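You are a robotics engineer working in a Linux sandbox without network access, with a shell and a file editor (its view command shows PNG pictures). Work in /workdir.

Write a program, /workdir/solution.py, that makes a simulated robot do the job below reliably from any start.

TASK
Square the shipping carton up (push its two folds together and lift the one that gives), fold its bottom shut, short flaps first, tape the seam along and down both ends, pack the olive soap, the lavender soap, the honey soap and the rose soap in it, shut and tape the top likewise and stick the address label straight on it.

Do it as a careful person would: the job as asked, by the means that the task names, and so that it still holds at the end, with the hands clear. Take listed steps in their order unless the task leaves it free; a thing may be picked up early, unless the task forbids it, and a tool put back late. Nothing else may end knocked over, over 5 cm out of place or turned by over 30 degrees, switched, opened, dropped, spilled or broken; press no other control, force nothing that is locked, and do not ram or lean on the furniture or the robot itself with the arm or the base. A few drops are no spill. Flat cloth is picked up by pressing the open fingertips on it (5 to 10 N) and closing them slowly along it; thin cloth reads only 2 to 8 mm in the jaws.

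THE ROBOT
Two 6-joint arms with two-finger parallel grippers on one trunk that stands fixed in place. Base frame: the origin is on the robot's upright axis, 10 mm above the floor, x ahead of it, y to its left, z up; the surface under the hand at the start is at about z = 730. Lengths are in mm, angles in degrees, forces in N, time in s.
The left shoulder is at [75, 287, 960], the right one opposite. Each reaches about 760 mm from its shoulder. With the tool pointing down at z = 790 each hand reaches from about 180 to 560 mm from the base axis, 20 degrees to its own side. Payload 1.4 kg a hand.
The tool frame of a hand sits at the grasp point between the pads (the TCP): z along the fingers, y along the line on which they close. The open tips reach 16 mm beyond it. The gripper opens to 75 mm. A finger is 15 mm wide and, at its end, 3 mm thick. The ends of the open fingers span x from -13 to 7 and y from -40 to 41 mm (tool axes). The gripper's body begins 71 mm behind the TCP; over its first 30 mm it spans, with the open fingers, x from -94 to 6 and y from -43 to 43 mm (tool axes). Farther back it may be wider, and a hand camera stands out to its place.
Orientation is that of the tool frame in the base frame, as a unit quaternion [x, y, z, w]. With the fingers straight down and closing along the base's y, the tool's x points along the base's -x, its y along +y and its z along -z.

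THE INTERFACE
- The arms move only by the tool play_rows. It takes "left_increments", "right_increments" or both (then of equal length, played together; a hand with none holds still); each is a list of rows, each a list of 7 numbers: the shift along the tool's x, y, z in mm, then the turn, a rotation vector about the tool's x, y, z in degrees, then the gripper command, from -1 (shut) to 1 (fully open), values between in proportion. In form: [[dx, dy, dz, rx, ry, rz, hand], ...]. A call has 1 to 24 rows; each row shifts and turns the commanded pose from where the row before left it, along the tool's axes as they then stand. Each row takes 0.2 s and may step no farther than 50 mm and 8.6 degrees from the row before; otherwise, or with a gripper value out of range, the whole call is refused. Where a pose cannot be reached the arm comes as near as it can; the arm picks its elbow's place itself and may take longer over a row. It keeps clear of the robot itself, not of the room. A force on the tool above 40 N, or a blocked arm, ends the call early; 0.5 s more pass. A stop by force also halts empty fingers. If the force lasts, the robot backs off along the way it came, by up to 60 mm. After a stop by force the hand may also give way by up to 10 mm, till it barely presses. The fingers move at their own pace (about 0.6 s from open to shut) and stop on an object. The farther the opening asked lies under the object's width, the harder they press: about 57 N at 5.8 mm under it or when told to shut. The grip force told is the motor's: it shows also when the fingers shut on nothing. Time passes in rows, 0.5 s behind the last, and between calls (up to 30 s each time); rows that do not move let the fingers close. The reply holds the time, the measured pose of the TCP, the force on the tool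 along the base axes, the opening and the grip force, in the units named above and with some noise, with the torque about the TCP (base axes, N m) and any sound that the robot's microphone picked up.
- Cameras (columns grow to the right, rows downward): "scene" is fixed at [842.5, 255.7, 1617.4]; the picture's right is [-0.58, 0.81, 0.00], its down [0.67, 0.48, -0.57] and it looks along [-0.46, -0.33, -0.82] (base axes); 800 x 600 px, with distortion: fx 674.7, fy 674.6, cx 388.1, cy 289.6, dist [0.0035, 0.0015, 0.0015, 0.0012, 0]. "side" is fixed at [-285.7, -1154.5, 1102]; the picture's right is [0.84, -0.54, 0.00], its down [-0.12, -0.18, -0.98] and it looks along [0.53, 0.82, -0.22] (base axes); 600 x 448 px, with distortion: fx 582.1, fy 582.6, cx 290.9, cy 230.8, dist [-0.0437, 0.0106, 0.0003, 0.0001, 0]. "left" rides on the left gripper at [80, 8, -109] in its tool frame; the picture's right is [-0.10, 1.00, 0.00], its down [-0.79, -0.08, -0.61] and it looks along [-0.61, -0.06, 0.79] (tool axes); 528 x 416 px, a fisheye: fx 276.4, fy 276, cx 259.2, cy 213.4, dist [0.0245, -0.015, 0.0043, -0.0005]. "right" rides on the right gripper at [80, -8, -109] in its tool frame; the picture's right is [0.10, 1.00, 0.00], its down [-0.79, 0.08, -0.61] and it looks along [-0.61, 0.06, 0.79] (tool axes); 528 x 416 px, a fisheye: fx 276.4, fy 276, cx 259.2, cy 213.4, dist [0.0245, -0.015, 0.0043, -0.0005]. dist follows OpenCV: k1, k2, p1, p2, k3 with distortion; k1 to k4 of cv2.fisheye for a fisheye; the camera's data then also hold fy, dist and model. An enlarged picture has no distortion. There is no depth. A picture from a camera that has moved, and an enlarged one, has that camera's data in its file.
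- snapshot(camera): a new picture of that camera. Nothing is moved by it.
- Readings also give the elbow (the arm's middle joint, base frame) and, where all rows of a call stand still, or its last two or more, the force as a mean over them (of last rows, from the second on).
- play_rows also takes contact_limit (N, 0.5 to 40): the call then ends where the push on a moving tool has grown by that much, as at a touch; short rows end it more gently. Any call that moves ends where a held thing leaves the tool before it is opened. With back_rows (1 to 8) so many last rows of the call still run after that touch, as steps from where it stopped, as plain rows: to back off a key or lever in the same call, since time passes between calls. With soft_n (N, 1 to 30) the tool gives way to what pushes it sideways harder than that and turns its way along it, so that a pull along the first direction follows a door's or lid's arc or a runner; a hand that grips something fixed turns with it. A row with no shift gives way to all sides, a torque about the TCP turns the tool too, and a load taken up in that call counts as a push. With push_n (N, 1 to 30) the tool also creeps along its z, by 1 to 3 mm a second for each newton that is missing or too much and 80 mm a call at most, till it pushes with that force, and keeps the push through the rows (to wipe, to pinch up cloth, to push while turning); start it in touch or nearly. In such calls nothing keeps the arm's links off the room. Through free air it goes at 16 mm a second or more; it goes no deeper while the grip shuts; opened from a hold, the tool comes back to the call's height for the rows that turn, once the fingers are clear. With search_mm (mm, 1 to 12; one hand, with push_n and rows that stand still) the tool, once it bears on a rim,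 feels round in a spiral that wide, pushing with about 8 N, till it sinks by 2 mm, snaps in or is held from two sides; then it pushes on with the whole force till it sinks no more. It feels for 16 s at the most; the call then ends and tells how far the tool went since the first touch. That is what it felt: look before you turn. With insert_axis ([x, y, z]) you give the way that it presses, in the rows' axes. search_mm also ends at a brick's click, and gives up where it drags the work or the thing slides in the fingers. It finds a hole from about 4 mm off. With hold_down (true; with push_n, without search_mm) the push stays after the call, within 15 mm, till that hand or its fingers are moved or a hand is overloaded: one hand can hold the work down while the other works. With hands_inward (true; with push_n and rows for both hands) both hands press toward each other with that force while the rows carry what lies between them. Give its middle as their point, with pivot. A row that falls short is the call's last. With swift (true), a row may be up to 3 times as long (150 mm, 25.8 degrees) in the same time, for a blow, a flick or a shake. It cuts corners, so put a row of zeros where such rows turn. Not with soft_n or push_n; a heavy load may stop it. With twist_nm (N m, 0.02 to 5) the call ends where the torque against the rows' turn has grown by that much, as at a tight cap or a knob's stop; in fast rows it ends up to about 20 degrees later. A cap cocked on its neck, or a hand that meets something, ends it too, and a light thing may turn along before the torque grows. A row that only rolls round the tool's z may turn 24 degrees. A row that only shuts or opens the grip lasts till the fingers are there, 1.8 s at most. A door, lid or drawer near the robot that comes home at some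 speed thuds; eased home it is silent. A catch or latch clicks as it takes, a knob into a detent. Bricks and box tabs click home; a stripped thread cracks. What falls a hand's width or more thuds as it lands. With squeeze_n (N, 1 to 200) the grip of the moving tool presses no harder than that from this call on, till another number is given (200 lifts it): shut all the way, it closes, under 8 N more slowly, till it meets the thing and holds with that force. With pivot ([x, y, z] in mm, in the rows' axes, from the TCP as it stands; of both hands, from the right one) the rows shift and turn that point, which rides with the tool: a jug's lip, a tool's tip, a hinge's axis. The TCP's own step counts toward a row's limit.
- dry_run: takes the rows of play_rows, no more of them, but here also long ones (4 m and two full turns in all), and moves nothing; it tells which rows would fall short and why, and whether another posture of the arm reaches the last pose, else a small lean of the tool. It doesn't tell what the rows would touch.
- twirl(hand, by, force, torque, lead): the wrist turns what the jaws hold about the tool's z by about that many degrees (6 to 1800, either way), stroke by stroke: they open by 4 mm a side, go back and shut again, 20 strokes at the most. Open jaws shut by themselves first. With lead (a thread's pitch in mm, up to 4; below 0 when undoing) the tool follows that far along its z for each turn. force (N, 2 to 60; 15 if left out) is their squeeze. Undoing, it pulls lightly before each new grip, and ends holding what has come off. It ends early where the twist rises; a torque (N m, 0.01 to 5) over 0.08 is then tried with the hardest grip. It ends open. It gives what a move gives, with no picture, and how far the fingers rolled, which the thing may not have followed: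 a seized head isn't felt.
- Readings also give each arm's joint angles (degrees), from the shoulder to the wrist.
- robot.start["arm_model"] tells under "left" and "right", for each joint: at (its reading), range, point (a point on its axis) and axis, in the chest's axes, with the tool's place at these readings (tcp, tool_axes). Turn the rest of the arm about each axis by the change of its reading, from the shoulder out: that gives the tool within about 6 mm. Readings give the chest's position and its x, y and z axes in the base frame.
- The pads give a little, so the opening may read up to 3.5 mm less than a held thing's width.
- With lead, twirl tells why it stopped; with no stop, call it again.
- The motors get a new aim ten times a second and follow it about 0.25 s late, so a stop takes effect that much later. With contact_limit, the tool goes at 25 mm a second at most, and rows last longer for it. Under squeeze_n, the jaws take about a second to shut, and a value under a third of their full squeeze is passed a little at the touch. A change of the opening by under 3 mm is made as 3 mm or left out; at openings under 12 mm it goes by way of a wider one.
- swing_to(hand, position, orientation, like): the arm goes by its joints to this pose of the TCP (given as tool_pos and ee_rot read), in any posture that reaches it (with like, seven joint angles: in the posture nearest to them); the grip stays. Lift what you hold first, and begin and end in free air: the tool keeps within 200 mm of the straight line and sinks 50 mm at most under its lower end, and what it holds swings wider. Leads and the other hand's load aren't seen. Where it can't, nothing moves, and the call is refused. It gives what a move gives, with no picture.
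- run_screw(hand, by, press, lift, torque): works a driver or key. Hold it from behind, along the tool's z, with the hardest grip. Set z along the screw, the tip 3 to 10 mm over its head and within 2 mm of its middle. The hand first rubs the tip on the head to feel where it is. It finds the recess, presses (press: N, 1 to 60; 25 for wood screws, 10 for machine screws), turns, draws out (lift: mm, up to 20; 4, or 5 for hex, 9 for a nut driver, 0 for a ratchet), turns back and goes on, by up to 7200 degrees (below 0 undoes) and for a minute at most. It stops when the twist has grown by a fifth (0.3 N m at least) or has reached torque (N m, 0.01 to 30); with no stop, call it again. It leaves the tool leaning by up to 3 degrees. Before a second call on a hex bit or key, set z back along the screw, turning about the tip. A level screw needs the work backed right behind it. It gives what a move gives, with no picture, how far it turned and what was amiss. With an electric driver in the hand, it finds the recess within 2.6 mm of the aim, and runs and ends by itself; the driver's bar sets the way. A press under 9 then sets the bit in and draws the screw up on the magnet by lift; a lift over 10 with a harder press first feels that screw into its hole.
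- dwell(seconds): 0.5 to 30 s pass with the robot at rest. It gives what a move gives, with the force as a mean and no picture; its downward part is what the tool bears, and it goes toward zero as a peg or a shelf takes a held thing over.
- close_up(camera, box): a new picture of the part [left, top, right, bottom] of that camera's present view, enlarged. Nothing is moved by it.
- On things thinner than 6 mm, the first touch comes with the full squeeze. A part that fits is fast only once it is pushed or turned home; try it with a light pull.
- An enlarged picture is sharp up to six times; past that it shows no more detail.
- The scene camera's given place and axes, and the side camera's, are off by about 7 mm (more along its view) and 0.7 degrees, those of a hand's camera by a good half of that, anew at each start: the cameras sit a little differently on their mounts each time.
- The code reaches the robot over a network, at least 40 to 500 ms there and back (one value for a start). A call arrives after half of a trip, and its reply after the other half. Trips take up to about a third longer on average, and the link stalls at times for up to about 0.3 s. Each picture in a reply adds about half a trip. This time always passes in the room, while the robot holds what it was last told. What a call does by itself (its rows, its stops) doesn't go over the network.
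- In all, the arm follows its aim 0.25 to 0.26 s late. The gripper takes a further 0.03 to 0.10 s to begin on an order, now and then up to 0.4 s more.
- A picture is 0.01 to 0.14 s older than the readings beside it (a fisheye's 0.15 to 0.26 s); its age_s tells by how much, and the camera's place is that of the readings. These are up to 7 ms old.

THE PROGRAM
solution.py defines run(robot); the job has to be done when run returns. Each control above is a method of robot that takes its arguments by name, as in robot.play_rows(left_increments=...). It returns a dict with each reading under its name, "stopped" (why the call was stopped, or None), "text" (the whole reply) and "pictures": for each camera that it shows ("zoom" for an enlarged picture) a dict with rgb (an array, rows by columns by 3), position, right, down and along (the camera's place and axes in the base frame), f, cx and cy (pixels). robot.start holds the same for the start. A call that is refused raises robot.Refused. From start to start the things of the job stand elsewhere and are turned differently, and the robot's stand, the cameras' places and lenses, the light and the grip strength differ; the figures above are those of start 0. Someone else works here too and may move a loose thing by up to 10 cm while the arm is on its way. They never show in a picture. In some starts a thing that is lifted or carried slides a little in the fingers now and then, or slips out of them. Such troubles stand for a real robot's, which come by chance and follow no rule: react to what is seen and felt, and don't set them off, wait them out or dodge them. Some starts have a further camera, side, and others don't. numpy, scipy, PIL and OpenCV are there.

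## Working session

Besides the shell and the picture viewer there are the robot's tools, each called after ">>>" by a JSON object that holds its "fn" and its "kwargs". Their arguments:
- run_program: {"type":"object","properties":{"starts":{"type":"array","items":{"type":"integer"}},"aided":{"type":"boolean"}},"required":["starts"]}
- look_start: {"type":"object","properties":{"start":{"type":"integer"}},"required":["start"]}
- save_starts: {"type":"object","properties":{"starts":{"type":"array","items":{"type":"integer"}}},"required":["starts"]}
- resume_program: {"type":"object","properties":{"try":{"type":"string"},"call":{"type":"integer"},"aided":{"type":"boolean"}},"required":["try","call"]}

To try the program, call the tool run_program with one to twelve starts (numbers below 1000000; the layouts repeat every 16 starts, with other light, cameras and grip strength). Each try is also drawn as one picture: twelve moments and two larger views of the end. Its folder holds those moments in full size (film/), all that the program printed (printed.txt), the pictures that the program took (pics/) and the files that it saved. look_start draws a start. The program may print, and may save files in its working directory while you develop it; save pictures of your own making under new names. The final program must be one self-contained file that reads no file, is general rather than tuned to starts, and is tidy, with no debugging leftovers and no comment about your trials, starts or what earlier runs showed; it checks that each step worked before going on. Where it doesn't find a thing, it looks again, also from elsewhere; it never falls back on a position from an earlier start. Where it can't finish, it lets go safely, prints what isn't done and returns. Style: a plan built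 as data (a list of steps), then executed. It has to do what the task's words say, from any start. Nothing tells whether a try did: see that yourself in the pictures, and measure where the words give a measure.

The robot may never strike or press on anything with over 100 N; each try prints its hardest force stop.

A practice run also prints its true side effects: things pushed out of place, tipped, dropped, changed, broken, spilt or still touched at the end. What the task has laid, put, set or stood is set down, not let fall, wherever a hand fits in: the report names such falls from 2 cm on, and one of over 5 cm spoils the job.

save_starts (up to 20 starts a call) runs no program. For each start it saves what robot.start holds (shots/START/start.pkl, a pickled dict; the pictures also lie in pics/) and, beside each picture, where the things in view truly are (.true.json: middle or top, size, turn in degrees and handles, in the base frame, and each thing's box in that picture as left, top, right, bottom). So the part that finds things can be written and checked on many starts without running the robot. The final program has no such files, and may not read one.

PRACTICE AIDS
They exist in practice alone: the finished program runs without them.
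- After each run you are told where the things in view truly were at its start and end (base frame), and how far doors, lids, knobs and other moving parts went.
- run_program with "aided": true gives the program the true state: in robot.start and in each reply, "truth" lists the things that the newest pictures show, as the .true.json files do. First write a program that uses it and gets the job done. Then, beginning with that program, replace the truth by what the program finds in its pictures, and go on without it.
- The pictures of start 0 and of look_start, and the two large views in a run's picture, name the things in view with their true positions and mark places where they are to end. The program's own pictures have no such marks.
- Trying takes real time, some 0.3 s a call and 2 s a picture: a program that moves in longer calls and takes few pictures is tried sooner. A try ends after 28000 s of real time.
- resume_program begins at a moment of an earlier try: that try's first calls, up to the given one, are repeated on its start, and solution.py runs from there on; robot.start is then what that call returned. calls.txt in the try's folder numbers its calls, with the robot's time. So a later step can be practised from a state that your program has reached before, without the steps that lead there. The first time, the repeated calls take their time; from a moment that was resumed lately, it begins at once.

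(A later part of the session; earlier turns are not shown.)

View /workdir/dev/m.png

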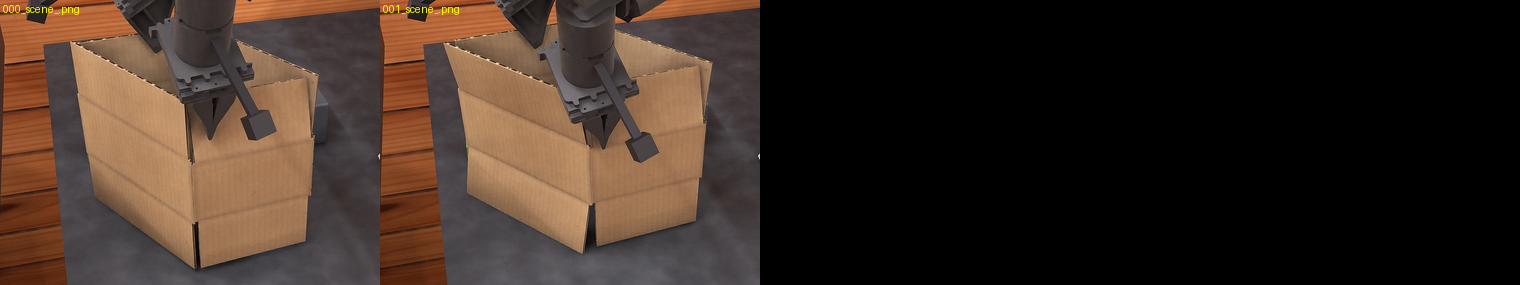

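```bash
cd /workdir && ls -la . src dev
```

```text
.:
total 84
drwxr-xr-x  9 agent agent  4096 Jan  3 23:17 .
drwxr-xr-x 22 root  root   4096 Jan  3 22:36 ..
drwxr-xr-x  2 agent agent  4096 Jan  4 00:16 __pycache__
drwxr-xr-x  2 agent agent  4096 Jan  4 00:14 dev
drwxr-xr-x  2 agent agent  4096 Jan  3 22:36 pics
drwxr-xr-x 25 agent agent  4096 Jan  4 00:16 runs
drwxr-xr-x 18 agent agent  4096 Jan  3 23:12 shots
-rw-r--r--  1 agent agent 37484 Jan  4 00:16 solution.py
drwxr-xr-x  2 agent agent  4096 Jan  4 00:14 src
drwxr-xr-x  3 agent agent  4096 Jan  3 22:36 start0

dev:
total 10700
drwxr-xr-x 2 agent agent    4096 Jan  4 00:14 .
drwxr-xr-x 9 agent agent    4096 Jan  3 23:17 ..
-rw-r--r-- 1 agent agent 2439122 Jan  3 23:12 all0.png
-rw-r--r-- 1 agent agent 2404385 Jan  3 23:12 all1.png
-rw-r--r-- 1 agent agent    4282 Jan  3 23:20 ba.py
-rw-r--r-- 1 agent agent    1342 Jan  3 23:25 ba2.py
-rw-r--r-- 1 agent agent 4522621 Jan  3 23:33 ba3.pkl
-rw-r--r-- 1 agent agent    2702 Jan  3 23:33 ba3.py
-rw-r--r-- 1 agent agent    1803 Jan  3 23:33 ba4.py
-rw-r--r-- 1 agent agent    3485 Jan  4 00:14 base.py
-rw-r--r-- 1 agent agent    1348 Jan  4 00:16 exp.py
-rw-r--r-- 1 agent agent    2557 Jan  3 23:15 exp1.py
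-rw-r--r-- 1 agent agent    1081 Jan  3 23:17 exp2.py
-rwxr-xr-x 1 agent agent     291 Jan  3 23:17 last.sh
-rw-r--r-- 1 agent agent   32651 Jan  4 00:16 lib.py
-rw-r--r-- 1 agent agent  294204 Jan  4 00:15 m.png
-rw-r--r-- 1 agent agent 1182336 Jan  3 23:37 m2.png
-rw-r--r-- 1 agent agent     932 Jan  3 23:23 map.py
-rwxr-xr-x 1 agent agent     161 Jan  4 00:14 mk.sh
-rw-r--r-- 1 agent agent     594 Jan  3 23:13 mont.py
-rw-r--r-- 1 agent agent     347 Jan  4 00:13 t.py
-rw-r--r-- 1 agent agent    1034 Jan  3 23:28 u.py

src:
total 52
drwxr-xr-x 2 agent agent 4096 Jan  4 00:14 .
drwxr-xr-x 9 agent agent 4096 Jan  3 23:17 ..
-rw-r--r-- 1 agent agent 5836 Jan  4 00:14 a_kin.py
-rw-r--r-- 1 agent agent 6050 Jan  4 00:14 ab_room.py
-rw-r--r-- 1 agent agent 8906 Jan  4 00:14 b_rig.py
-rw-r--r-- 1 agent agent 9642 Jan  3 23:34 c_cal.py
-rw-r--r-- 1 agent agent 2217 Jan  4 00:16 f_flaps.py
```

```bash
cd /workdir && cat src/a_kin.py src/ab_room.py
```

```text
import math
import numpy as np
import cv2
from scipy.spatial.transform import Rotation
from scipy.optimize import least_squares
from scipy.sparse.csgraph import dijkstra

X, Y, Z = np.eye(3)
SIDES = ("left", "right")
OTHER = {"left": "right", "right": "left"}


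def vec(*a):
    return np.array(a, float)


def unit(v):
    v = np.asarray(v, float)
    return v / np.linalg.norm(v)


def rotv(v):
    """Rotation matrix of a rotation vector in degrees."""
    return cv2.Rodrigues(np.radians(np.asarray(v, float)))[0]


def logr(R):
    return Rotation.from_matrix(R).as_rotvec(degrees=True)


def pose(p=(0, 0, 0), R=None):
    T = np.eye(4)
    T[:3, 3] = p
    if R is not None:
        T[:3, :3] = R
    return T


def shift(x=0.0, y=0.0, z=0.0):
    return pose((x, y, z))


def turn(axis, angle, about=(0, 0, 0)):
    R = rotv(np.asarray(axis, float) * angle)
    return pose(about - R @ np.asarray(about, float), R)


def inv(T):
    return pose(-T[:3, :3].T @ T[:3, 3], T[:3, :3].T)


def apply(T, p):
    return np.asarray(p, float) @ T[:3, :3].T + T[:3, 3]


def axes(z, y):
    """Tool axes with the fingers along z that close as nearly as can be along y."""
    z = unit(z)
    x = unit(np.cross(y, z))
    return np.column_stack([x, np.cross(z, x), z])


def blend(A, B, s):
    R = A[:3, :3] @ rotv(s * logr(A[:3, :3].T @ B[:3, :3]))
    return pose(A[:3, 3] + s * (B[:3, 3] - A[:3, 3]), R)


def apart(A, B):
    """Distance and angle between two poses."""
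    return np.linalg.norm(A[:3, 3] - B[:3, 3]), np.linalg.norm(logr(A[:3, :3].T @ B[:3, :3]))


def wrap(a, period=360.0):
    return (a + period / 2) % period - period / 2


def heading(v):
    return math.degrees(math.atan2(v[1], v[0]))


def sn(angle):
    return math.sin(math.radians(angle))


def cs(angle):
    return math.cos(math.radians(angle))


def level(angle):
    return vec(cs(angle), sn(angle), 0)


def down(yaw=0.0):
    return axes(-Z, level(yaw + 90))


TIP = (0, 0, 16)


def touching(p, R, own=TIP):
    """The tool pose with these axes that has one of the tool's own points at p."""
    return pose(p - R @ vec(*own), R)


ARM_BASE = {"left": vec(60, 300, 960), "right": vec(60, -300, 960)}
LINKS = np.array([[20, 0, 0], [0, 0, 264], [-60, 0, 245], [0, 0, 74], [0, 0, 0], [44, 0, 166.3]], float)
JOINT_AXES = np.array([Z, Y, Y, Y, -X, Z])
JOINT_LOW = vec(-148, -88, 2, -88, -88, -118)
JOINT_HIGH = vec(148, 118, 175, 88, 88, 118)


def joints_read(side, reading):
    q = reading[side + "_joint angles"]
    s = 1 if side == "right" else -1
    return vec(s * q[0], q[1], q[3], q[4], s * (90 - q[5]), s * q[6])


def joints_told(side, q):
    s = 1 if side == "right" else -1
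    return [float(v) for v in (s * q[0], q[1], 0, q[2], q[3], 90 - s * q[4], s * q[5])]


def hinge(axis, angles):
    """Rotation matrices about one axis, for an array of angles in degrees."""
    a = np.radians(angles)[..., None, None]
    K = np.array([[0, -axis[2], axis[1]], [axis[2], 0, -axis[0]], [-axis[1], axis[0], 0]])
    return np.eye(3) + np.sin(a) * K + (1 - np.cos(a)) * (K @ K)


def chain(side, q):
    """Frames at the six joints (after their turn) and at the tool, for one or many sets of joint angles."""
    q = np.asarray(q, float)
    frames = np.tile(np.eye(4), (7, *q.shape[:-1], 1, 1))
    p, R = ARM_BASE[side], np.eye(3)
    for j in range(7):
        if j < 6:
            R = R @ hinge(JOINT_AXES[j], q[..., j])
        frames[j, ..., :3, :3], frames[j, ..., :3, 3] = R, p
        p = p + R @ LINKS[min(j, 5)]
    return frames


def forward(side, q):
    return chain(side, q)[6]


def inverse(side, T):
    """Joint angles for one or many tool poses, and how far they stay inside their ranges (negative: out of reach)."""
    R = T[..., :3, :3]
    w = T[..., :3, 3] - R @ LINKS[5] - ARM_BASE[side]
    q1 = np.degrees(np.arctan2(w[..., 1], w[..., 0]))
    R = hinge(Z, -q1) @ R
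    q5 = np.degrees(np.arcsin(np.clip(R[..., 1, 2], -1, 1)))
    pitch = (np.arctan2(R[..., 0, 2], R[..., 2, 2]) + 0.5) % (2 * np.pi) - 0.5
    r = np.hypot(w[..., 0], w[..., 1]) - 20 - 74 * np.sin(pitch)
    h = w[..., 2] - 74 * np.cos(pitch)
    d, a, b = np.hypot(r, h), 264.0, math.hypot(245, 60)
    bend = np.arccos(np.clip((d * d - a * a - b * b) / (2 * a * b), -1, 1))
    q2 = np.degrees(np.arctan2(r, h) - np.arctan2(b * np.sin(bend), a + b * np.cos(bend)))
    q3 = np.degrees(bend + math.atan2(60, 245))
    pitch = np.degrees(pitch)
    R = hinge(X, q5) @ hinge(Y, -pitch) @ R
    q = np.stack([q1, q2, q3, pitch - q2 - q3, q5, np.degrees(np.arctan2(R[..., 1, 0], R[..., 0, 0]))], axis=-1)
    return q, np.minimum(np.minimum(q - JOINT_LOW, JOINT_HIGH - q).min(-1), (a + b - d - 8) / 2)


LINK_MASS = vec(0.15, 1.47, 0.98, 0.47, 0.40, 0.75)
LINK_MIDDLE = np.array([[10, 0, 0], [0, 0, 132], [-54, 0, 122], [0, 0, 55], [-35, 0, 3], [0, 0, 75]], float)
JOINT_GIVE = vec(0, 0.1, 0.1, 0.4, 0.4, 0.4)


def sag(side, q):
    """Degrees by which the joints yield to the arm's weight, unseen by the motors."""
    frames = chain(side, q)
    middles = np.array([apply(T, m) for T, m in zip(frames, LINK_MIDDLE)])
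    torque = np.zeros(6)
    for j in range(6):
        arm = LINK_MASS[j:] @ (middles[j:] - frames[j][:3, 3])
        torque[j] = 9.81e-3 * vec(-arm[1], arm[0], 0) @ frames[j][:3, :3] @ JOINT_AXES[j]
    return JOINT_GIVE * torque


JOINT_STIFFNESS = vec(260, 200, 280, 8.5, 9, 8)


def lean(side, T, force, at):
    """The pose to ask for so that the soft joints leave the tool at T, exerting a force at one of its points."""
    q = inverse(side, T)[0]
    frames = chain(side, q)[:6]
    turning = np.einsum("jab,jb->ja", frames[:, :3, :3], JOINT_AXES)
    torque = np.cross(turning, apply(T, at) - frames[:, :3, 3]) @ force / 1000
    return forward(side, np.clip(q + np.degrees(torque / JOINT_STIFFNESS), JOINT_LOW, JOINT_HIGH))


# ---------------------------------------------------------------- keeping clear

class Trouble(Exception):
    """A step did not come out as it should."""


def block(place, low, high):
    """A solid box, given by two opposite corners in the axes of a pose."""
    low, high = vec(*low), vec(*high)
    return inv(place @ pose((low + high) / 2)), np.abs(high - low) / 2


BEAM = block(np.eye(4), (-100, -440, 700), (140, 440, 895))
NO_LOAD = np.zeros((0, 4))
FINGER = np.array([(6, 3, 16), (-6, 3, 16), (6, 6, 0), (-19, 6, 0), (6, 12, -16), (-14, 12, -16), (-34, 12, -16),
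                   (7, 20, -33), (-20, 20, -33), (-52, 20, -33), (8, 28, -50), (-18, 28, -50), (-44, 28, -50),
                   (-72, 26, -44), (-94, 28, -52)], float)  # x, thickness, z
PALM = np.array([(x, y, z, 0) for x in (-94, -68, -42, -16, 9) for y in (-43, 43) for z in (-68, -87)]
                + [(-44, 0, z, 30) for z in (-105, -135, -170)] + [(x, 0, -123, 9) for x in (5, 25, 45, 65)]
                + [(-78, 0, -90, 18), (-5, 0, -75, 14), (86, 0, -121, 22)], float)  # balls: x, y, z, radius
ARM = [(1, (0, 0, 90, 40)), (1, (0, 0, 180, 40)), (2, (0, 0, 0, 55)), (2, (-60, 0, 40, 40)), (2, (-60, 0, 95, 35)),
       (2, (-60, 0, 145, 35)), (2, (-60, 0, 195, 35)), (3, (0, 30, 0, 38)), (3, (0, -30, 0, 38)),
       (3, (-62, 0, 74, 40)), (3, (-62, 0, 50, 38))]  # joint, ball
FIST = np.array([(0, 0, 0, 25), (-20, 0, -35, 42), (-20, 0, -70, 50), (-65, 0, -70, 50), (-44, 0, -120, 35),
                 (-44, 0, -165, 35), (35, 0, -123, 15), (86, 0, -121, 22)], float)


def placed(side, q, own):
    """Centres and radii of the arm's balls and of those that ride with the tool, at one or many postures."""
    frames = chain(side, q)
    tool = np.einsum("...ab,nb->...na", frames[6][..., :3, :3], own[:, :3]) + frames[6][..., None, :3, 3]
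    arm = np.stack([frames[j][..., :3, :3] @ ball[:3] + frames[j][..., :3, 3] for j, ball in ARM], axis=-2)
    return np.concatenate([tool, arm], axis=-2), np.r_[own[:, 3], [ball[3] for _, ball in ARM]]


def bulk(side, q, load=NO_LOAD):
    return placed(side, q, np.vstack([FIST, load]))


def distance(points, solids):
    """How far points lie outside the nearest of the solids (negative: inside)."""
    least = np.full(np.shape(points)[:-1], 999.0)
    for inside, half in solids:
        d = np.abs(apply(inside, points)) - half
        least = np.minimum(least, np.linalg.norm(np.maximum(d, 0), axis=-1) + np.minimum(d.max(-1), 0))
    return least


class Room:
    """The obstacles round one arm."""

    def __init__(self, table, solids, other=None):
        self.table, self.solids, self.other = table, solids, other

    def clearance(self, side, q, opening=0.0, load=NO_LOAD):
        fingers = [(x, s * (opening / 2 + y), z, 0) for x, t, z in FINGER for y in (0, t) for s in (-1, 1)]
        points, radii = placed(side, q, np.vstack([fingers, PALM, load]))
        least = (distance(points, self.solids) - radii).min(-1)
        # The table's height is known better than the rest, and the fingertips may touch it.
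        least = np.minimum(least, 3 * (points[..., 16:, 2] - radii[16:] - self.table).min(-1))
        if self.other is not None:
            points, radii = bulk(side, q, load)
            gaps = np.linalg.norm(points[..., None, :] - self.other[0], axis=-1) - self.other[1] - radii[:, None]
            least = np.minimum(least, gaps.min((-1, -2)))
        return least

    def ease(self, side, paths, opening=0.0, load=NO_LOAD):
        """A mark for each path, from its least clearance and joint margin; one over zero can be gone."""
        q, margin = inverse(side, np.asarray(paths))
        marks = 1.5 * margin.min(-1)
        fit = marks > 0
        if fit.any():
            both = np.stack([marks[fit], self.clearance(side, q[fit], opening, load).min(-1)])
            marks[fit] = np.minimum(both, 25).min(0) + 0.02 * np.minimum(both, 50).sum(0)
        return marks

    def choose(self, side, paths, what, opening=0.0, load=NO_LOAD, dislike=0.0):
        """The easiest of some paths."""
        marks = self.ease(side, paths, opening, load)
        if marks.max() < 1:
            raise Trouble(f"the {side} hand has no clear way to {what}")
        return np.asarray(paths)[np.where(marks < 1, -999, marks - dislike).argmax()]

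    def route(self, side, start, end, opening, load):
        """Poses to go through by the joints, from one pose to another."""
        ends = [start, end]
        near = [shift(0, 0, up) @ T @ shift(0, 0, -back) for T in ends for up, back in
                ((0, 60), (0, 130), (70, 0), (150, 0), (240, 0), (100, 80))]
        q, margin = inverse(side, np.array(ends + near))
        high = [(a, *rest) for a in (q[0, 0], q[1, 0], 0) for rest in ((-5, 85, 55, 0, 0), (-25, 115, 45, 0, 0))]
        raised = [np.clip(a - lift, JOINT_LOW + 5, JOINT_HIGH - 5) for a in q[:2]
                  for lift in (vec(0, 15, 0, 0, 0, 0), vec(0, 35, 0, 0, 0, 0))]
        nodes = np.vstack([q[:2], q[2:][margin[2:] > 5], high, raised])
        wanted = min(25, self.clearance(side, q[:2], opening, load).min() - 1)
        costs = np.abs((nodes[:, None] - nodes) * (1.5, 1.5, 1, 1, 1, 1)).max(-1) + 8
        least = np.full(costs.shape, np.nan)
        while True:
            before = dijkstra(costs, indices=0, return_predecessors=True)[1]
            way = [1]
            while way[0] != 0:
                way.insert(0, before[way[0]])
            untried = [(a, b) for a, b in zip(way, way[1:]) if np.isnan(least[a, b])]
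            if not untried:
                break
            for a, b in untried:
                steps = np.linspace(nodes[a], nodes[b], int(costs[a, b] / 2))
                least[a, b] = self.clearance(side, steps, opening, load).min()
                costs[a, b] += 20 * max(0, wanted - least[a, b]) + 1000 * (least[a, b] < min(wanted, 2) - 3)
        if least[way[:-1], way[1:]].min() < min(wanted, 2) - 3:
            raise Trouble(f"the {side} hand finds no clear way")
        return forward(side, nodes[way[1:]])
```

```bash
cd /workdir && cat src/b_rig.py src/c_cal.py src/f_flaps.py
```

```text
# ---------------------------------------------------------------- the robot

def camera_pose(picture):
    R = np.column_stack([picture["right"], picture["down"], picture["along"]])
    return pose(picture["position"], Rotation.from_matrix(R).as_matrix())


class View:
    """A picture together with the place and lens of its camera."""

    def __init__(self, picture, place):
        self.rgb = np.ascontiguousarray(picture["rgb"])
        self.place = place
        self.focal = vec(picture["f"], picture.get("fy", picture["f"]))
        self.centre = vec(picture["cx"], picture["cy"])
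        self.fisheye = picture.get("model") == "fisheye"
        self.dist = picture.get("dist")

    def stretch(self, t):
        k = self.dist
        return 1 + t**2 * (k[0] + t**2 * (k[1] + t**2 * (k[2] + t**2 * k[3])))

    def project(self, points):
        p = apply(inv(self.place), points)
        if self.fisheye:
            r = np.maximum(np.hypot(p[..., 0], p[..., 1]), 1e-9)
            t = np.minimum(np.arctan2(r, p[..., 2]), 1.7)
            scale = t * self.stretch(t) / r
        else:
            scale = 1 / np.maximum(p[..., 2], 1.0)
        return p[..., :2] * scale[..., None] * self.focal + self.centre

    def own_rays(self, pixels):
        a = (np.asarray(pixels, float) - self.centre) / self.focal
        r = np.maximum(np.linalg.norm(a, axis=-1, keepdims=True), 1e-9)
        t = np.arctan(r)
        if self.fisheye:
            for _ in range(8):
                t = r / self.stretch(t)
        return np.concatenate([a / r * np.sin(t), np.cos(t)], axis=-1)

    def rays(self, pixels):
        return self.own_rays(pixels) @ self.place[:3, :3].T

    def on_level(self, pixels, z):
        d = self.rays(pixels)
        return self.place[:3, 3] + d * (z - self.place[2, 3]) / np.minimum(d[..., 2:], -1e-3)

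    def sample(self, points, image=None):
        """Colours (or another layer's values) seen at a 2-D array of points; zero outside the picture."""
        uv = self.project(points).astype(np.float32)
        return cv2.remap(self.rgb if image is None else image, uv[..., 0], uv[..., 1], cv2.INTER_LINEAR)


class Hand:
    """One arm: what it was last told, and how its true pose differs from the motors' readings."""

    def __init__(self, side, reading):
        self.side = side
        self.offsets = np.zeros(6)
        self.mount = None
        self.mount_error = np.eye(4)
        self.note(reading)
        self.aim = self.read
        self.pressing_at = None
        self.opening = self.width
        self.load = NO_LOAD

    def note(self, reading):
        side = self.side
        self.joints = joints_read(side, reading)
        self.read = forward(side, self.joints)
        self.read[:3, 3] = reading[side + "_tool_pos"]
        self.force = vec(*reading.get(side + "_mean force", reading[side + "_wrist_force"]))
        self.moment = vec(*reading[side + "_moment"])
        self.width = reading[side + "_gripper_width"]

    def to_true(self, T):
        q = inverse(self.side, T)[0] + self.offsets
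        return forward(self.side, q + sag(self.side, q))

    def to_read(self, T):
        q = inverse(self.side, T)[0]
        return forward(self.side, np.clip(q - sag(self.side, q) - self.offsets, JOINT_LOW + 0.5, JOINT_HIGH - 0.5))

    @property
    def pose(self):
        return self.to_true(self.read)

    @property
    def goal(self):
        return self.to_true(self.aim) if self.pressing_at is None else self.pressing_at


class Rig:
    """Moves the hands through true poses, round what is known to stand on the table, and takes pictures."""

    def __init__(self, robot):
        self.robot = robot
        self.hands = {side: Hand(side, robot.start) for side in SIDES}
        self.reply = robot.start
        self.table = 740.0
        self.things = {}

    def __getitem__(self, side):
        return self.hands[side]

    def note(self, reply):
        self.reply = reply
        for hand in self.hands.values():
            hand.note(reply)

    def solids(self, *without):
        return [BEAM] + [solid for name, own in self.things.items() if name not in without for solid in own]

    def room(self, side, *without, more=()):
        """What one hand has to keep clear of: the table, the things on it and the other arm."""
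        other = self[OTHER[side]]
        return Room(self.table, self.solids(*without) + list(more), bulk(other.side, other.joints, other.load))

    def move(self, paths, speed=150.0, spin=40.0, push=None, **options):
        """Take each hand through its poses (mm and degrees a second), exerting the forces in push on the way.

        Tells why it stopped early, if so."""
        paths = {side: np.reshape(path, (-1, 4, 4)) for side, path in paths.items()}
        for side, path in paths.items():
            self[side].pressing_at = None
            if push and side in push:
                self[side].pressing_at = path[-1]
                forces, at = push[side]
                paths[side] = [lean(side, T, F, at) for T, F in zip(path, np.broadcast_to(forces, (len(path), 3)))]
        aims = {side: [self[side].aim] for side in paths}
        for k in range(max(map(len, paths.values()))):
            legs = {side: (aims[side][-1], self[side].to_read(path[min(k, len(path) - 1)]))
                    for side, path in paths.items()}
            spans = np.array([apart(*leg) for leg in legs.values()])
            n = max(1, math.ceil((spans / (0.2 * min(speed, 240), 0.2 * min(spin, 42))).max()))
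            for side, leg in legs.items():
                aims[side] += [blend(*leg, (i + 1) / n) for i in range(n)]
        for first in range(0, len(aims[side]) - 1, 24):
            parts = {side: aims[side][first:first + 25] for side in paths}
            rows = {side + "_increments": [self.row(side, A, B) for A, B in zip(part, part[1:])]
                    for side, part in parts.items()}
            self.note(self.robot.play_rows(**rows, **options))
            stopped = self.reply["stopped"]
            for side, part in parts.items():
                hand = self[side]
                if not stopped:
                    hand.aim = part[-1]
                else:
                    hand.aim = self.nearest(part, hand.read) if "contact_limit" in options else hand.read
                    hand.pressing_at = None
            if stopped:
                return stopped
        return None

    def row(self, side, A, B):
        step = inv(A) @ B
        grip = np.clip(self[side].opening / 37.5 - 1, -1, 1)
        return [float(v) for v in (*step[:3, 3], *logr(step[:3, :3]), grip)]

    @staticmethod
    def nearest(part, T):
        between = [blend(A, B, s) for A, B in zip(part, part[1:]) for s in np.linspace(0, 1, 12)]
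        return min(between, key=lambda A: sum(apart(A, T)))

    def swing(self, goals, **options):
        """Go through the poses by the joints."""
        stages = {side: inverse(side, np.array([self[side].goal, *np.reshape(T, (-1, 4, 4))]))[0]
                  for side, T in goals.items()}
        paths = {side: [] for side in goals}
        for k in range(min(map(len, stages.values())) - 1):
            n, worst = 1, 1.0
            while worst >= 1:
                n = math.ceil(n * worst)
                legs = {side: forward(side, np.linspace(q[k], q[k + 1], n + 1)) for side, q in stages.items()}
                worst = max((vec(*apart(A, B)) / (45, 8)).max() for leg in legs.values() for A, B in zip(leg, leg[1:]))
            for side, leg in legs.items():
                paths[side] += list(leg[1:])
        return self.move(paths, **{"speed": 240, "spin": 42, **options})

    def travel(self, side, T, *without, **options):
        """Go to a pose by a way that is clear."""
        hand = self[side]
        way = self.room(side, *without).route(side, hand.goal, T, max(hand.opening, hand.width), hand.load)
        return self.swing({side: way}, **options)

    def ease_off(self, *sides):
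        self.move({side: self[side].goal for side in sides}, speed=80)

    def grip(self, openings, squeeze=200):
        for side, opening in openings.items():
            self[side].opening = opening
        rows = {side + "_increments": [self.row(side, np.eye(4), np.eye(4))] * 2 for side in openings}
        self.note(self.robot.play_rows(**rows, squeeze_n=squeeze))

    def rest(self, seconds=0.5):
        self.note(self.robot.dwell(seconds=seconds))

    def look(self, side, box=None):
        if box is None:
            picture = self.robot.snapshot(camera=side)["pictures"][side]
        else:
            picture = self.robot.close_up(camera=side, box=[int(v) for v in box])["pictures"]["zoom"]
        hand = self[side]
        read = camera_pose(picture) @ inv(hand.mount)
        view = View(picture, hand.to_true(read) @ hand.mount @ hand.mount_error)
        view.side, view.read = side, read
        return view


# ---------------------------------------------------------------- self-calibration

SURVEY_JOINTS = [  # the right arm's; the left one mirrors them
    (-5, -12, 118, 72, 0, 0), (-30, 5, 95, 70, 25, -45), (-28, 20, 85, 70, 35, -95), (-5, 22, 95, 35, 0, -60),
    (22, 5, 125, 5, -5, -15), (28, -18, 150, -15, -35, 20), (15, -25, 130, 20, -45, 60), (20, 12, 90, 60, -40, 95),
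    (25, 20, 90, 68, -10, 50), (10, -10, 125, 60, 25, 10), (-15, -20, 150, 5, 45, -30), (0, -25, 120, 50, 10, 0),
]


def survey_pose(side, q):
    return forward(side, vec(*q) * (1 if side == "right" else vec(-1, 1, 1, 1, -1, -1)))


def own_hand_mask(view, mount):
    """Pixels of a hand camera that are not taken up by that hand."""
    mask = np.full(view.rgb.shape[:2], 255, np.uint8)
    tool = view.place @ inv(mount)
    blocks = [[(x, y, z) for x, z in ((10, -66), (-100, -66), (10, -105), (-100, -105), (-5, -200), (-90, -200))
               for y in (a, a + 20)] for a in range(-90, 90, 20)]
    for s in (-1, 1):
        blocks.append([(x, s * y, z) for x, y, z in ((10, 33, 22), (10, 45, 22), (-16, 33, 22), (-16, 45, 22),
                                                     (0, 33, -75), (0, 85, -75), (-85, 33, -75), (-85, 85, -75))])
    for block in blocks:
        cv2.fillConvexPoly(mask, cv2.convexHull(view.project(apply(tool, block)).astype(np.int32)), 0)
    v, u = np.indices(mask.shape)
    mask[np.hypot(u - view.centre[0], v - view.centre[1]) > 1.05 * view.focal[0]] = 0
    return mask


def features(view, mount):
    grey = cv2.cvtColor(view.rgb, cv2.COLOR_RGB2GRAY)
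    points, marks = cv2.SIFT_create(1500, contrastThreshold=0.02).detectAndCompute(grey, own_hand_mask(view, mount))
    if len(points) < 2:
        return np.zeros((2, 3)), np.zeros((2, 128), np.float32)
    return view.own_rays(np.array([p.pt for p in points]) - 0.25), np.sqrt(marks / marks.sum(1, keepdims=True))


def match(first, second):
    likeness = first[1] @ second[1].T
    rows = np.arange(len(likeness))
    best = likeness.argmax(1)
    mutual = likeness.argmax(0)[best] == rows
    top = likeness[rows, best]
    likeness[rows, best] = 0
    good = mutual & (1 - top < 0.5 * (1 - likeness.max(1)))
    return first[0][good], second[0][best[good]]


def grid(xs, ys, z):
    return np.stack([*np.meshgrid(xs, ys, indexing="ij"), np.full((len(xs), len(ys)), float(z))], axis=-1)


def peak(scores):
    """Place of the highest score, to a fraction of a cell; None if it lies on the border."""
    i, j = np.unravel_index(scores.argmax(), scores.shape)
    if not (0 < i < scores.shape[0] - 1 and 0 < j < scores.shape[1] - 1):
        return None
    fine = [(a - c) / (2 * (a - 2 * b + c) - 1e-9) for a, b, c in (scores[i - 1:i + 2, j], scores[i, j - 1:j + 2])]
    return vec(i, j) + fine


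def table_matches(rig, views, height):
    """Patches of the bare table's mottling that two views have in common."""
    cell, half, reach = 2.5, 10, 8
    points = grid(np.arange(120, 900, cell), np.arange(-850, 650, cell), height)
    spots = [(i, j) for i in range(20, len(points) - 20, 14) for j in range(20, points.shape[1] - 20, 14)]
    grains, bare = [], []
    for view in views:
        rgb = view.sample(points).astype(np.float32)
        light = np.log(rgb.sum(2) + 15)
        grain = cv2.GaussianBlur(light, (0, 0), 0.8) - cv2.GaussianBlur(light, (0, 0), 3)
        away = points - view.place[:3, 3]
        plain = ((view.sample(points, own_hand_mask(view, rig[view.side].mount)) == 255) & (np.abs(grain) < 0.08)
                 & (rgb[..., 0] < 1.25 * rgb[..., 2]) & (np.hypot(away[..., 0], away[..., 1]) < -1.6 * away[..., 2]))
        grains.append(grain * plain)
        bare.append(cv2.erode(plain.astype(np.uint8), np.ones((2 * half + 5,) * 2)))
    found = []
    for i, j in spots:
        seeing = [k for k in range(len(views)) if bare[k][i, j]]
        seeing.sort(key=lambda k: np.linalg.norm(views[k].place[:3, 3] - points[i, j]))
        for n, b in enumerate(seeing[1:]):
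            a, wide = seeing[n // 2], half + reach
            scores = cv2.matchTemplate(grains[b][i - wide:i + wide + 1, j - wide:j + wide + 1],
                                       grains[a][i - half:i + half + 1, j - half:j + half + 1], cv2.TM_CCOEFF_NORMED)
            at = peak(scores)
            if at is not None and scores.max() > 0.55:
                ends = (points[i, j], points[i, j] + cell * np.append(at - reach, 0))
                found.append((a, b, *(unit(apply(inv(views[k].place), p))[None] for k, p in zip((a, b), ends))))
    return found


def stack_matches(pairs):
    first, second = (np.concatenate([np.full(len(p[2]), p[k]) for p in pairs]) for k in (0, 1))
    return first, second, np.concatenate([p[2] for p in pairs]), np.concatenate([p[3] for p in pairs])


def ray_misses(places, others, matches, height):
    """By how many pixels matched rays fail to meet: anywhere, or on the level of the given height."""
    A, B = places[matches[0]], others[matches[1]]
    a, b = np.einsum("nij,nj->ni", A[:, :3, :3], matches[2]), np.einsum("nij,nj->ni", B[:, :3, :3], matches[3])
    base = A[:, :3, 3] - B[:, :3, 3]
    if height is None:
        na, nb = np.cross(base, a), np.cross(base, b)
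        return (276 * (na * b).sum(1) / np.sqrt((na**2).sum(1) + (nb**2).sum(1) + 1e-9))[:, None]
    la, lb = (height - A[:, 2, 3:]) / a[:, 2:], (height - B[:, 2, 3:]) / b[:, 2:]
    return 276 * (base + a * la - b * lb)[:, :2] / np.hypot(la, lb)


def calibrate(rig, views, height):
    """Find the joints' zero errors, the cameras' seats and the table's height that make all pictures agree."""
    found = [features(view, rig[view.side].mount) for view in views]
    pairs = [(i, j, *match(found[i], found[j])) for i in range(len(views)) for j in range(i)]
    sets = [(stack_matches([(i, j, a[::1 + len(a) // 60], b[::1 + len(a) // 60]) for i, j, a, b in pairs]), False)]
    n = len(views)
    arm = np.array([SIDES.index(view.side) for view in views])
    joints = [inverse(view.side, view.read)[0] for view in views]
    joints = [q + sag(view.side, q) for view, q in zip(views, joints)]
    # Unknowns: six zero errors and a seat for each arm, the play of the joints in each view, the table's height.
    spread = np.r_[np.tile([1.5, 0.7, 0.7, 2, 2, 2, 2.5, 2.5, 4, 0.4, 0.4, 0.4], 2), np.full(6 * n, 0.1), 30]
    prior = 1 / spread**2
    share = np.zeros((12 * n + 1, len(spread)))
    for k in range(n):
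        share[12 * k:12 * k + 12, 12 * arm[k]:12 * arm[k] + 12] = np.eye(12)
        share[12 * k:12 * k + 6, 24 + 6 * k:30 + 6 * k] = np.eye(6)
    share[-1, -1] = 1

    def places(errors):
        return np.array([forward(view.side, q + e[:6]) @ rig[view.side].mount @ pose(e[6:9], rotv(e[9:]))
                         for view, q, e in zip(views, joints, errors)])

    def improve(x, scale):
        errors = (share @ x)[:-1].reshape(n, 12)
        now, nudged = places(errors), [places(errors + 0.01 * d) for d in np.eye(12)]
        normal, pull = np.zeros((12 * n + 1,) * 2), np.zeros(12 * n + 1)
        for matches, on_table in sets:
            z = height + x[-1] if on_table else None
            miss = ray_misses(now, now, matches, z)
            moved = [ray_misses(P, now, matches, z) for P in nudged] + [ray_misses(now, P, matches, z) for P in nudged]
            moved.append(ray_misses(now, now, matches, z + 0.01) if on_table else miss)
            slopes = (np.stack(moved, axis=-1) - miss[..., None]) / 0.01
            weighted = slopes / (1 + (miss**2).sum(1) / scale**2)[:, None, None]
            pair = matches[0] * n + matches[1]
            for p in np.unique(pair):
                own = np.r_[12 * (p // n) + np.arange(12), 12 * (p % n) + np.arange(12), 12 * n]
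                w = weighted[pair == p].reshape(-1, 25).T
                normal[np.ix_(own, own)] += w @ slopes[pair == p].reshape(-1, 25)
                pull[own] += w @ miss[pair == p].ravel()
        x = x - np.linalg.solve(share.T @ normal @ share + np.diag(prior), share.T @ pull + prior * x)
        for view, place in zip(views, places((share @ x)[:-1].reshape(n, 12))):
            view.place = place
        return x

    x = np.zeros(len(spread))
    for scale in (20, 12, 8, 5, 3, 2, 1, 1):
        x = improve(x, scale)
    for scales in ((6, 3, 1.5, 1), (1, 0.7, 0.7)):
        sets[1:] = [(stack_matches(table_matches(rig, views, height + x[-1])), True)]
        for scale in scales:
            x = improve(x, scale)
    for side, values in zip(SIDES, x[:24].reshape(2, 12)):
        rig[side].offsets = values[:6]
        rig[side].mount_error = pose(values[6:9], rotv(values[9:]))
    now = np.array([view.place for view in views])
    return height + x[-1], len(sets[1][0][0]), np.median(np.abs(ray_misses(now, now, sets[1][0], height + x[-1])))


def survey(rig):
    for side in SIDES:
        rig[side].mount = inv(rig[side].read) @ camera_pose(rig.robot.snapshot(camera=side)["pictures"][side])
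    views = []
    for q in SURVEY_JOINTS:
        rig.swing({side: survey_pose(side, q) for side in SIDES})
        rig.rest()
        for side in SIDES:
            view = rig.look(side)
            view.seat = inv(rig[side].read) @ view.read @ rig[side].mount
            views.append(view)
    for side in SIDES:
        own = [view for view in views if view.side == side]
        seats = np.array([view.seat for view in own])
        mount = pose(seats[:, :3, 3].mean(0), Rotation.from_matrix(seats[:, :3, :3]).mean().as_matrix())
        for view in own:
            view.read = view.read @ rig[side].mount @ inv(mount)
        rig[side].mount = mount
    return views, calibrate(rig, views, 740)


# ---------------------------------------------------------------- the standing carton and its flaps
# Its frame lies on the table under its middle, x along the seam. Flaps 0 to 3 stand at +x, +y, -x and -y.

def flap_frame(box, k, rim):
    """The middle of a flap's crease, x inward and z up; rim is the height of the long flaps' creases."""
    return box @ turn(Z, 180 + 90 * k) @ (shift(-75, 0, rim) if k % 2 else shift(-110, 0, rim - 4))


def carton_solids(box, rim, angles):
    return [block(box, (-114, -79, 0), (114, 79, rim))] + [
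        block(flap_frame(box, k, rim) @ turn(Y, angle), (-6, -half, 0), (2, half, 75))
        for k, (angle, half) in enumerate(zip(angles, (72, 107) * 2))]


def pinch_paths(flap, places=(0,), tilts=(0, 15, -15, 30, -30)):
    """Ways down onto the top edge of an upright flap, to take it by its faces."""
    return [[touching(apply(flap, (-2, y, 75)), axes(-Z, s * flap[:3, 0]) @ rotv(Y * tilt), (-6, 0, depth))
             for depth in (45, -10)] for tilt in tilts for s in (1, -1) for y in places]


def fold_paths(flap, end, places=(0,), sways=(0,), tilts=(25, 35, 15), reach=58):
    """Ways for the shut fingertips to fold an upright flap inward to an angle."""
    paths = []
    for tilt in tilts:
        z = flap[:3, 0] * sn(tilt) - Z * cs(tilt)
        for sway in sways:
            R = rotv(flap[:3, 0] * sway) @ axes(z, np.cross(flap[:3, 0], z))
            for y in places:
                arc = [touching(apply(flap @ turn(Y, a), (-7, y, reach)), R) for a in np.linspace(-15, end, 13)]
                paths.append([shift(0, 0, 45) @ arc[0]] + arc)
    return paths


def corner_paths(flap, end, toward, tilts=(25, 35, 15), reach=60):
    """Ways to fold a short flap by a push right beside one long flap, so that the carton is not sheared."""
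    s = np.sign(flap[:3, 1] @ toward)
    paths = []
    for tilt in tilts:
        z = flap[:3, 0] * sn(tilt) - Z * cs(tilt)
        R = axes(z, np.cross(z, toward)) @ rotv(Y * 6)
        arc = [touching(apply(flap @ turn(Y, a), (-7, s * np.interp(a, (40, 90), (57, 50)), reach)), R)
               for a in np.linspace(-15, end, 13)]
        paths.append([shift(0, 0, 45) @ arc[0]] + arc)
    return paths
```

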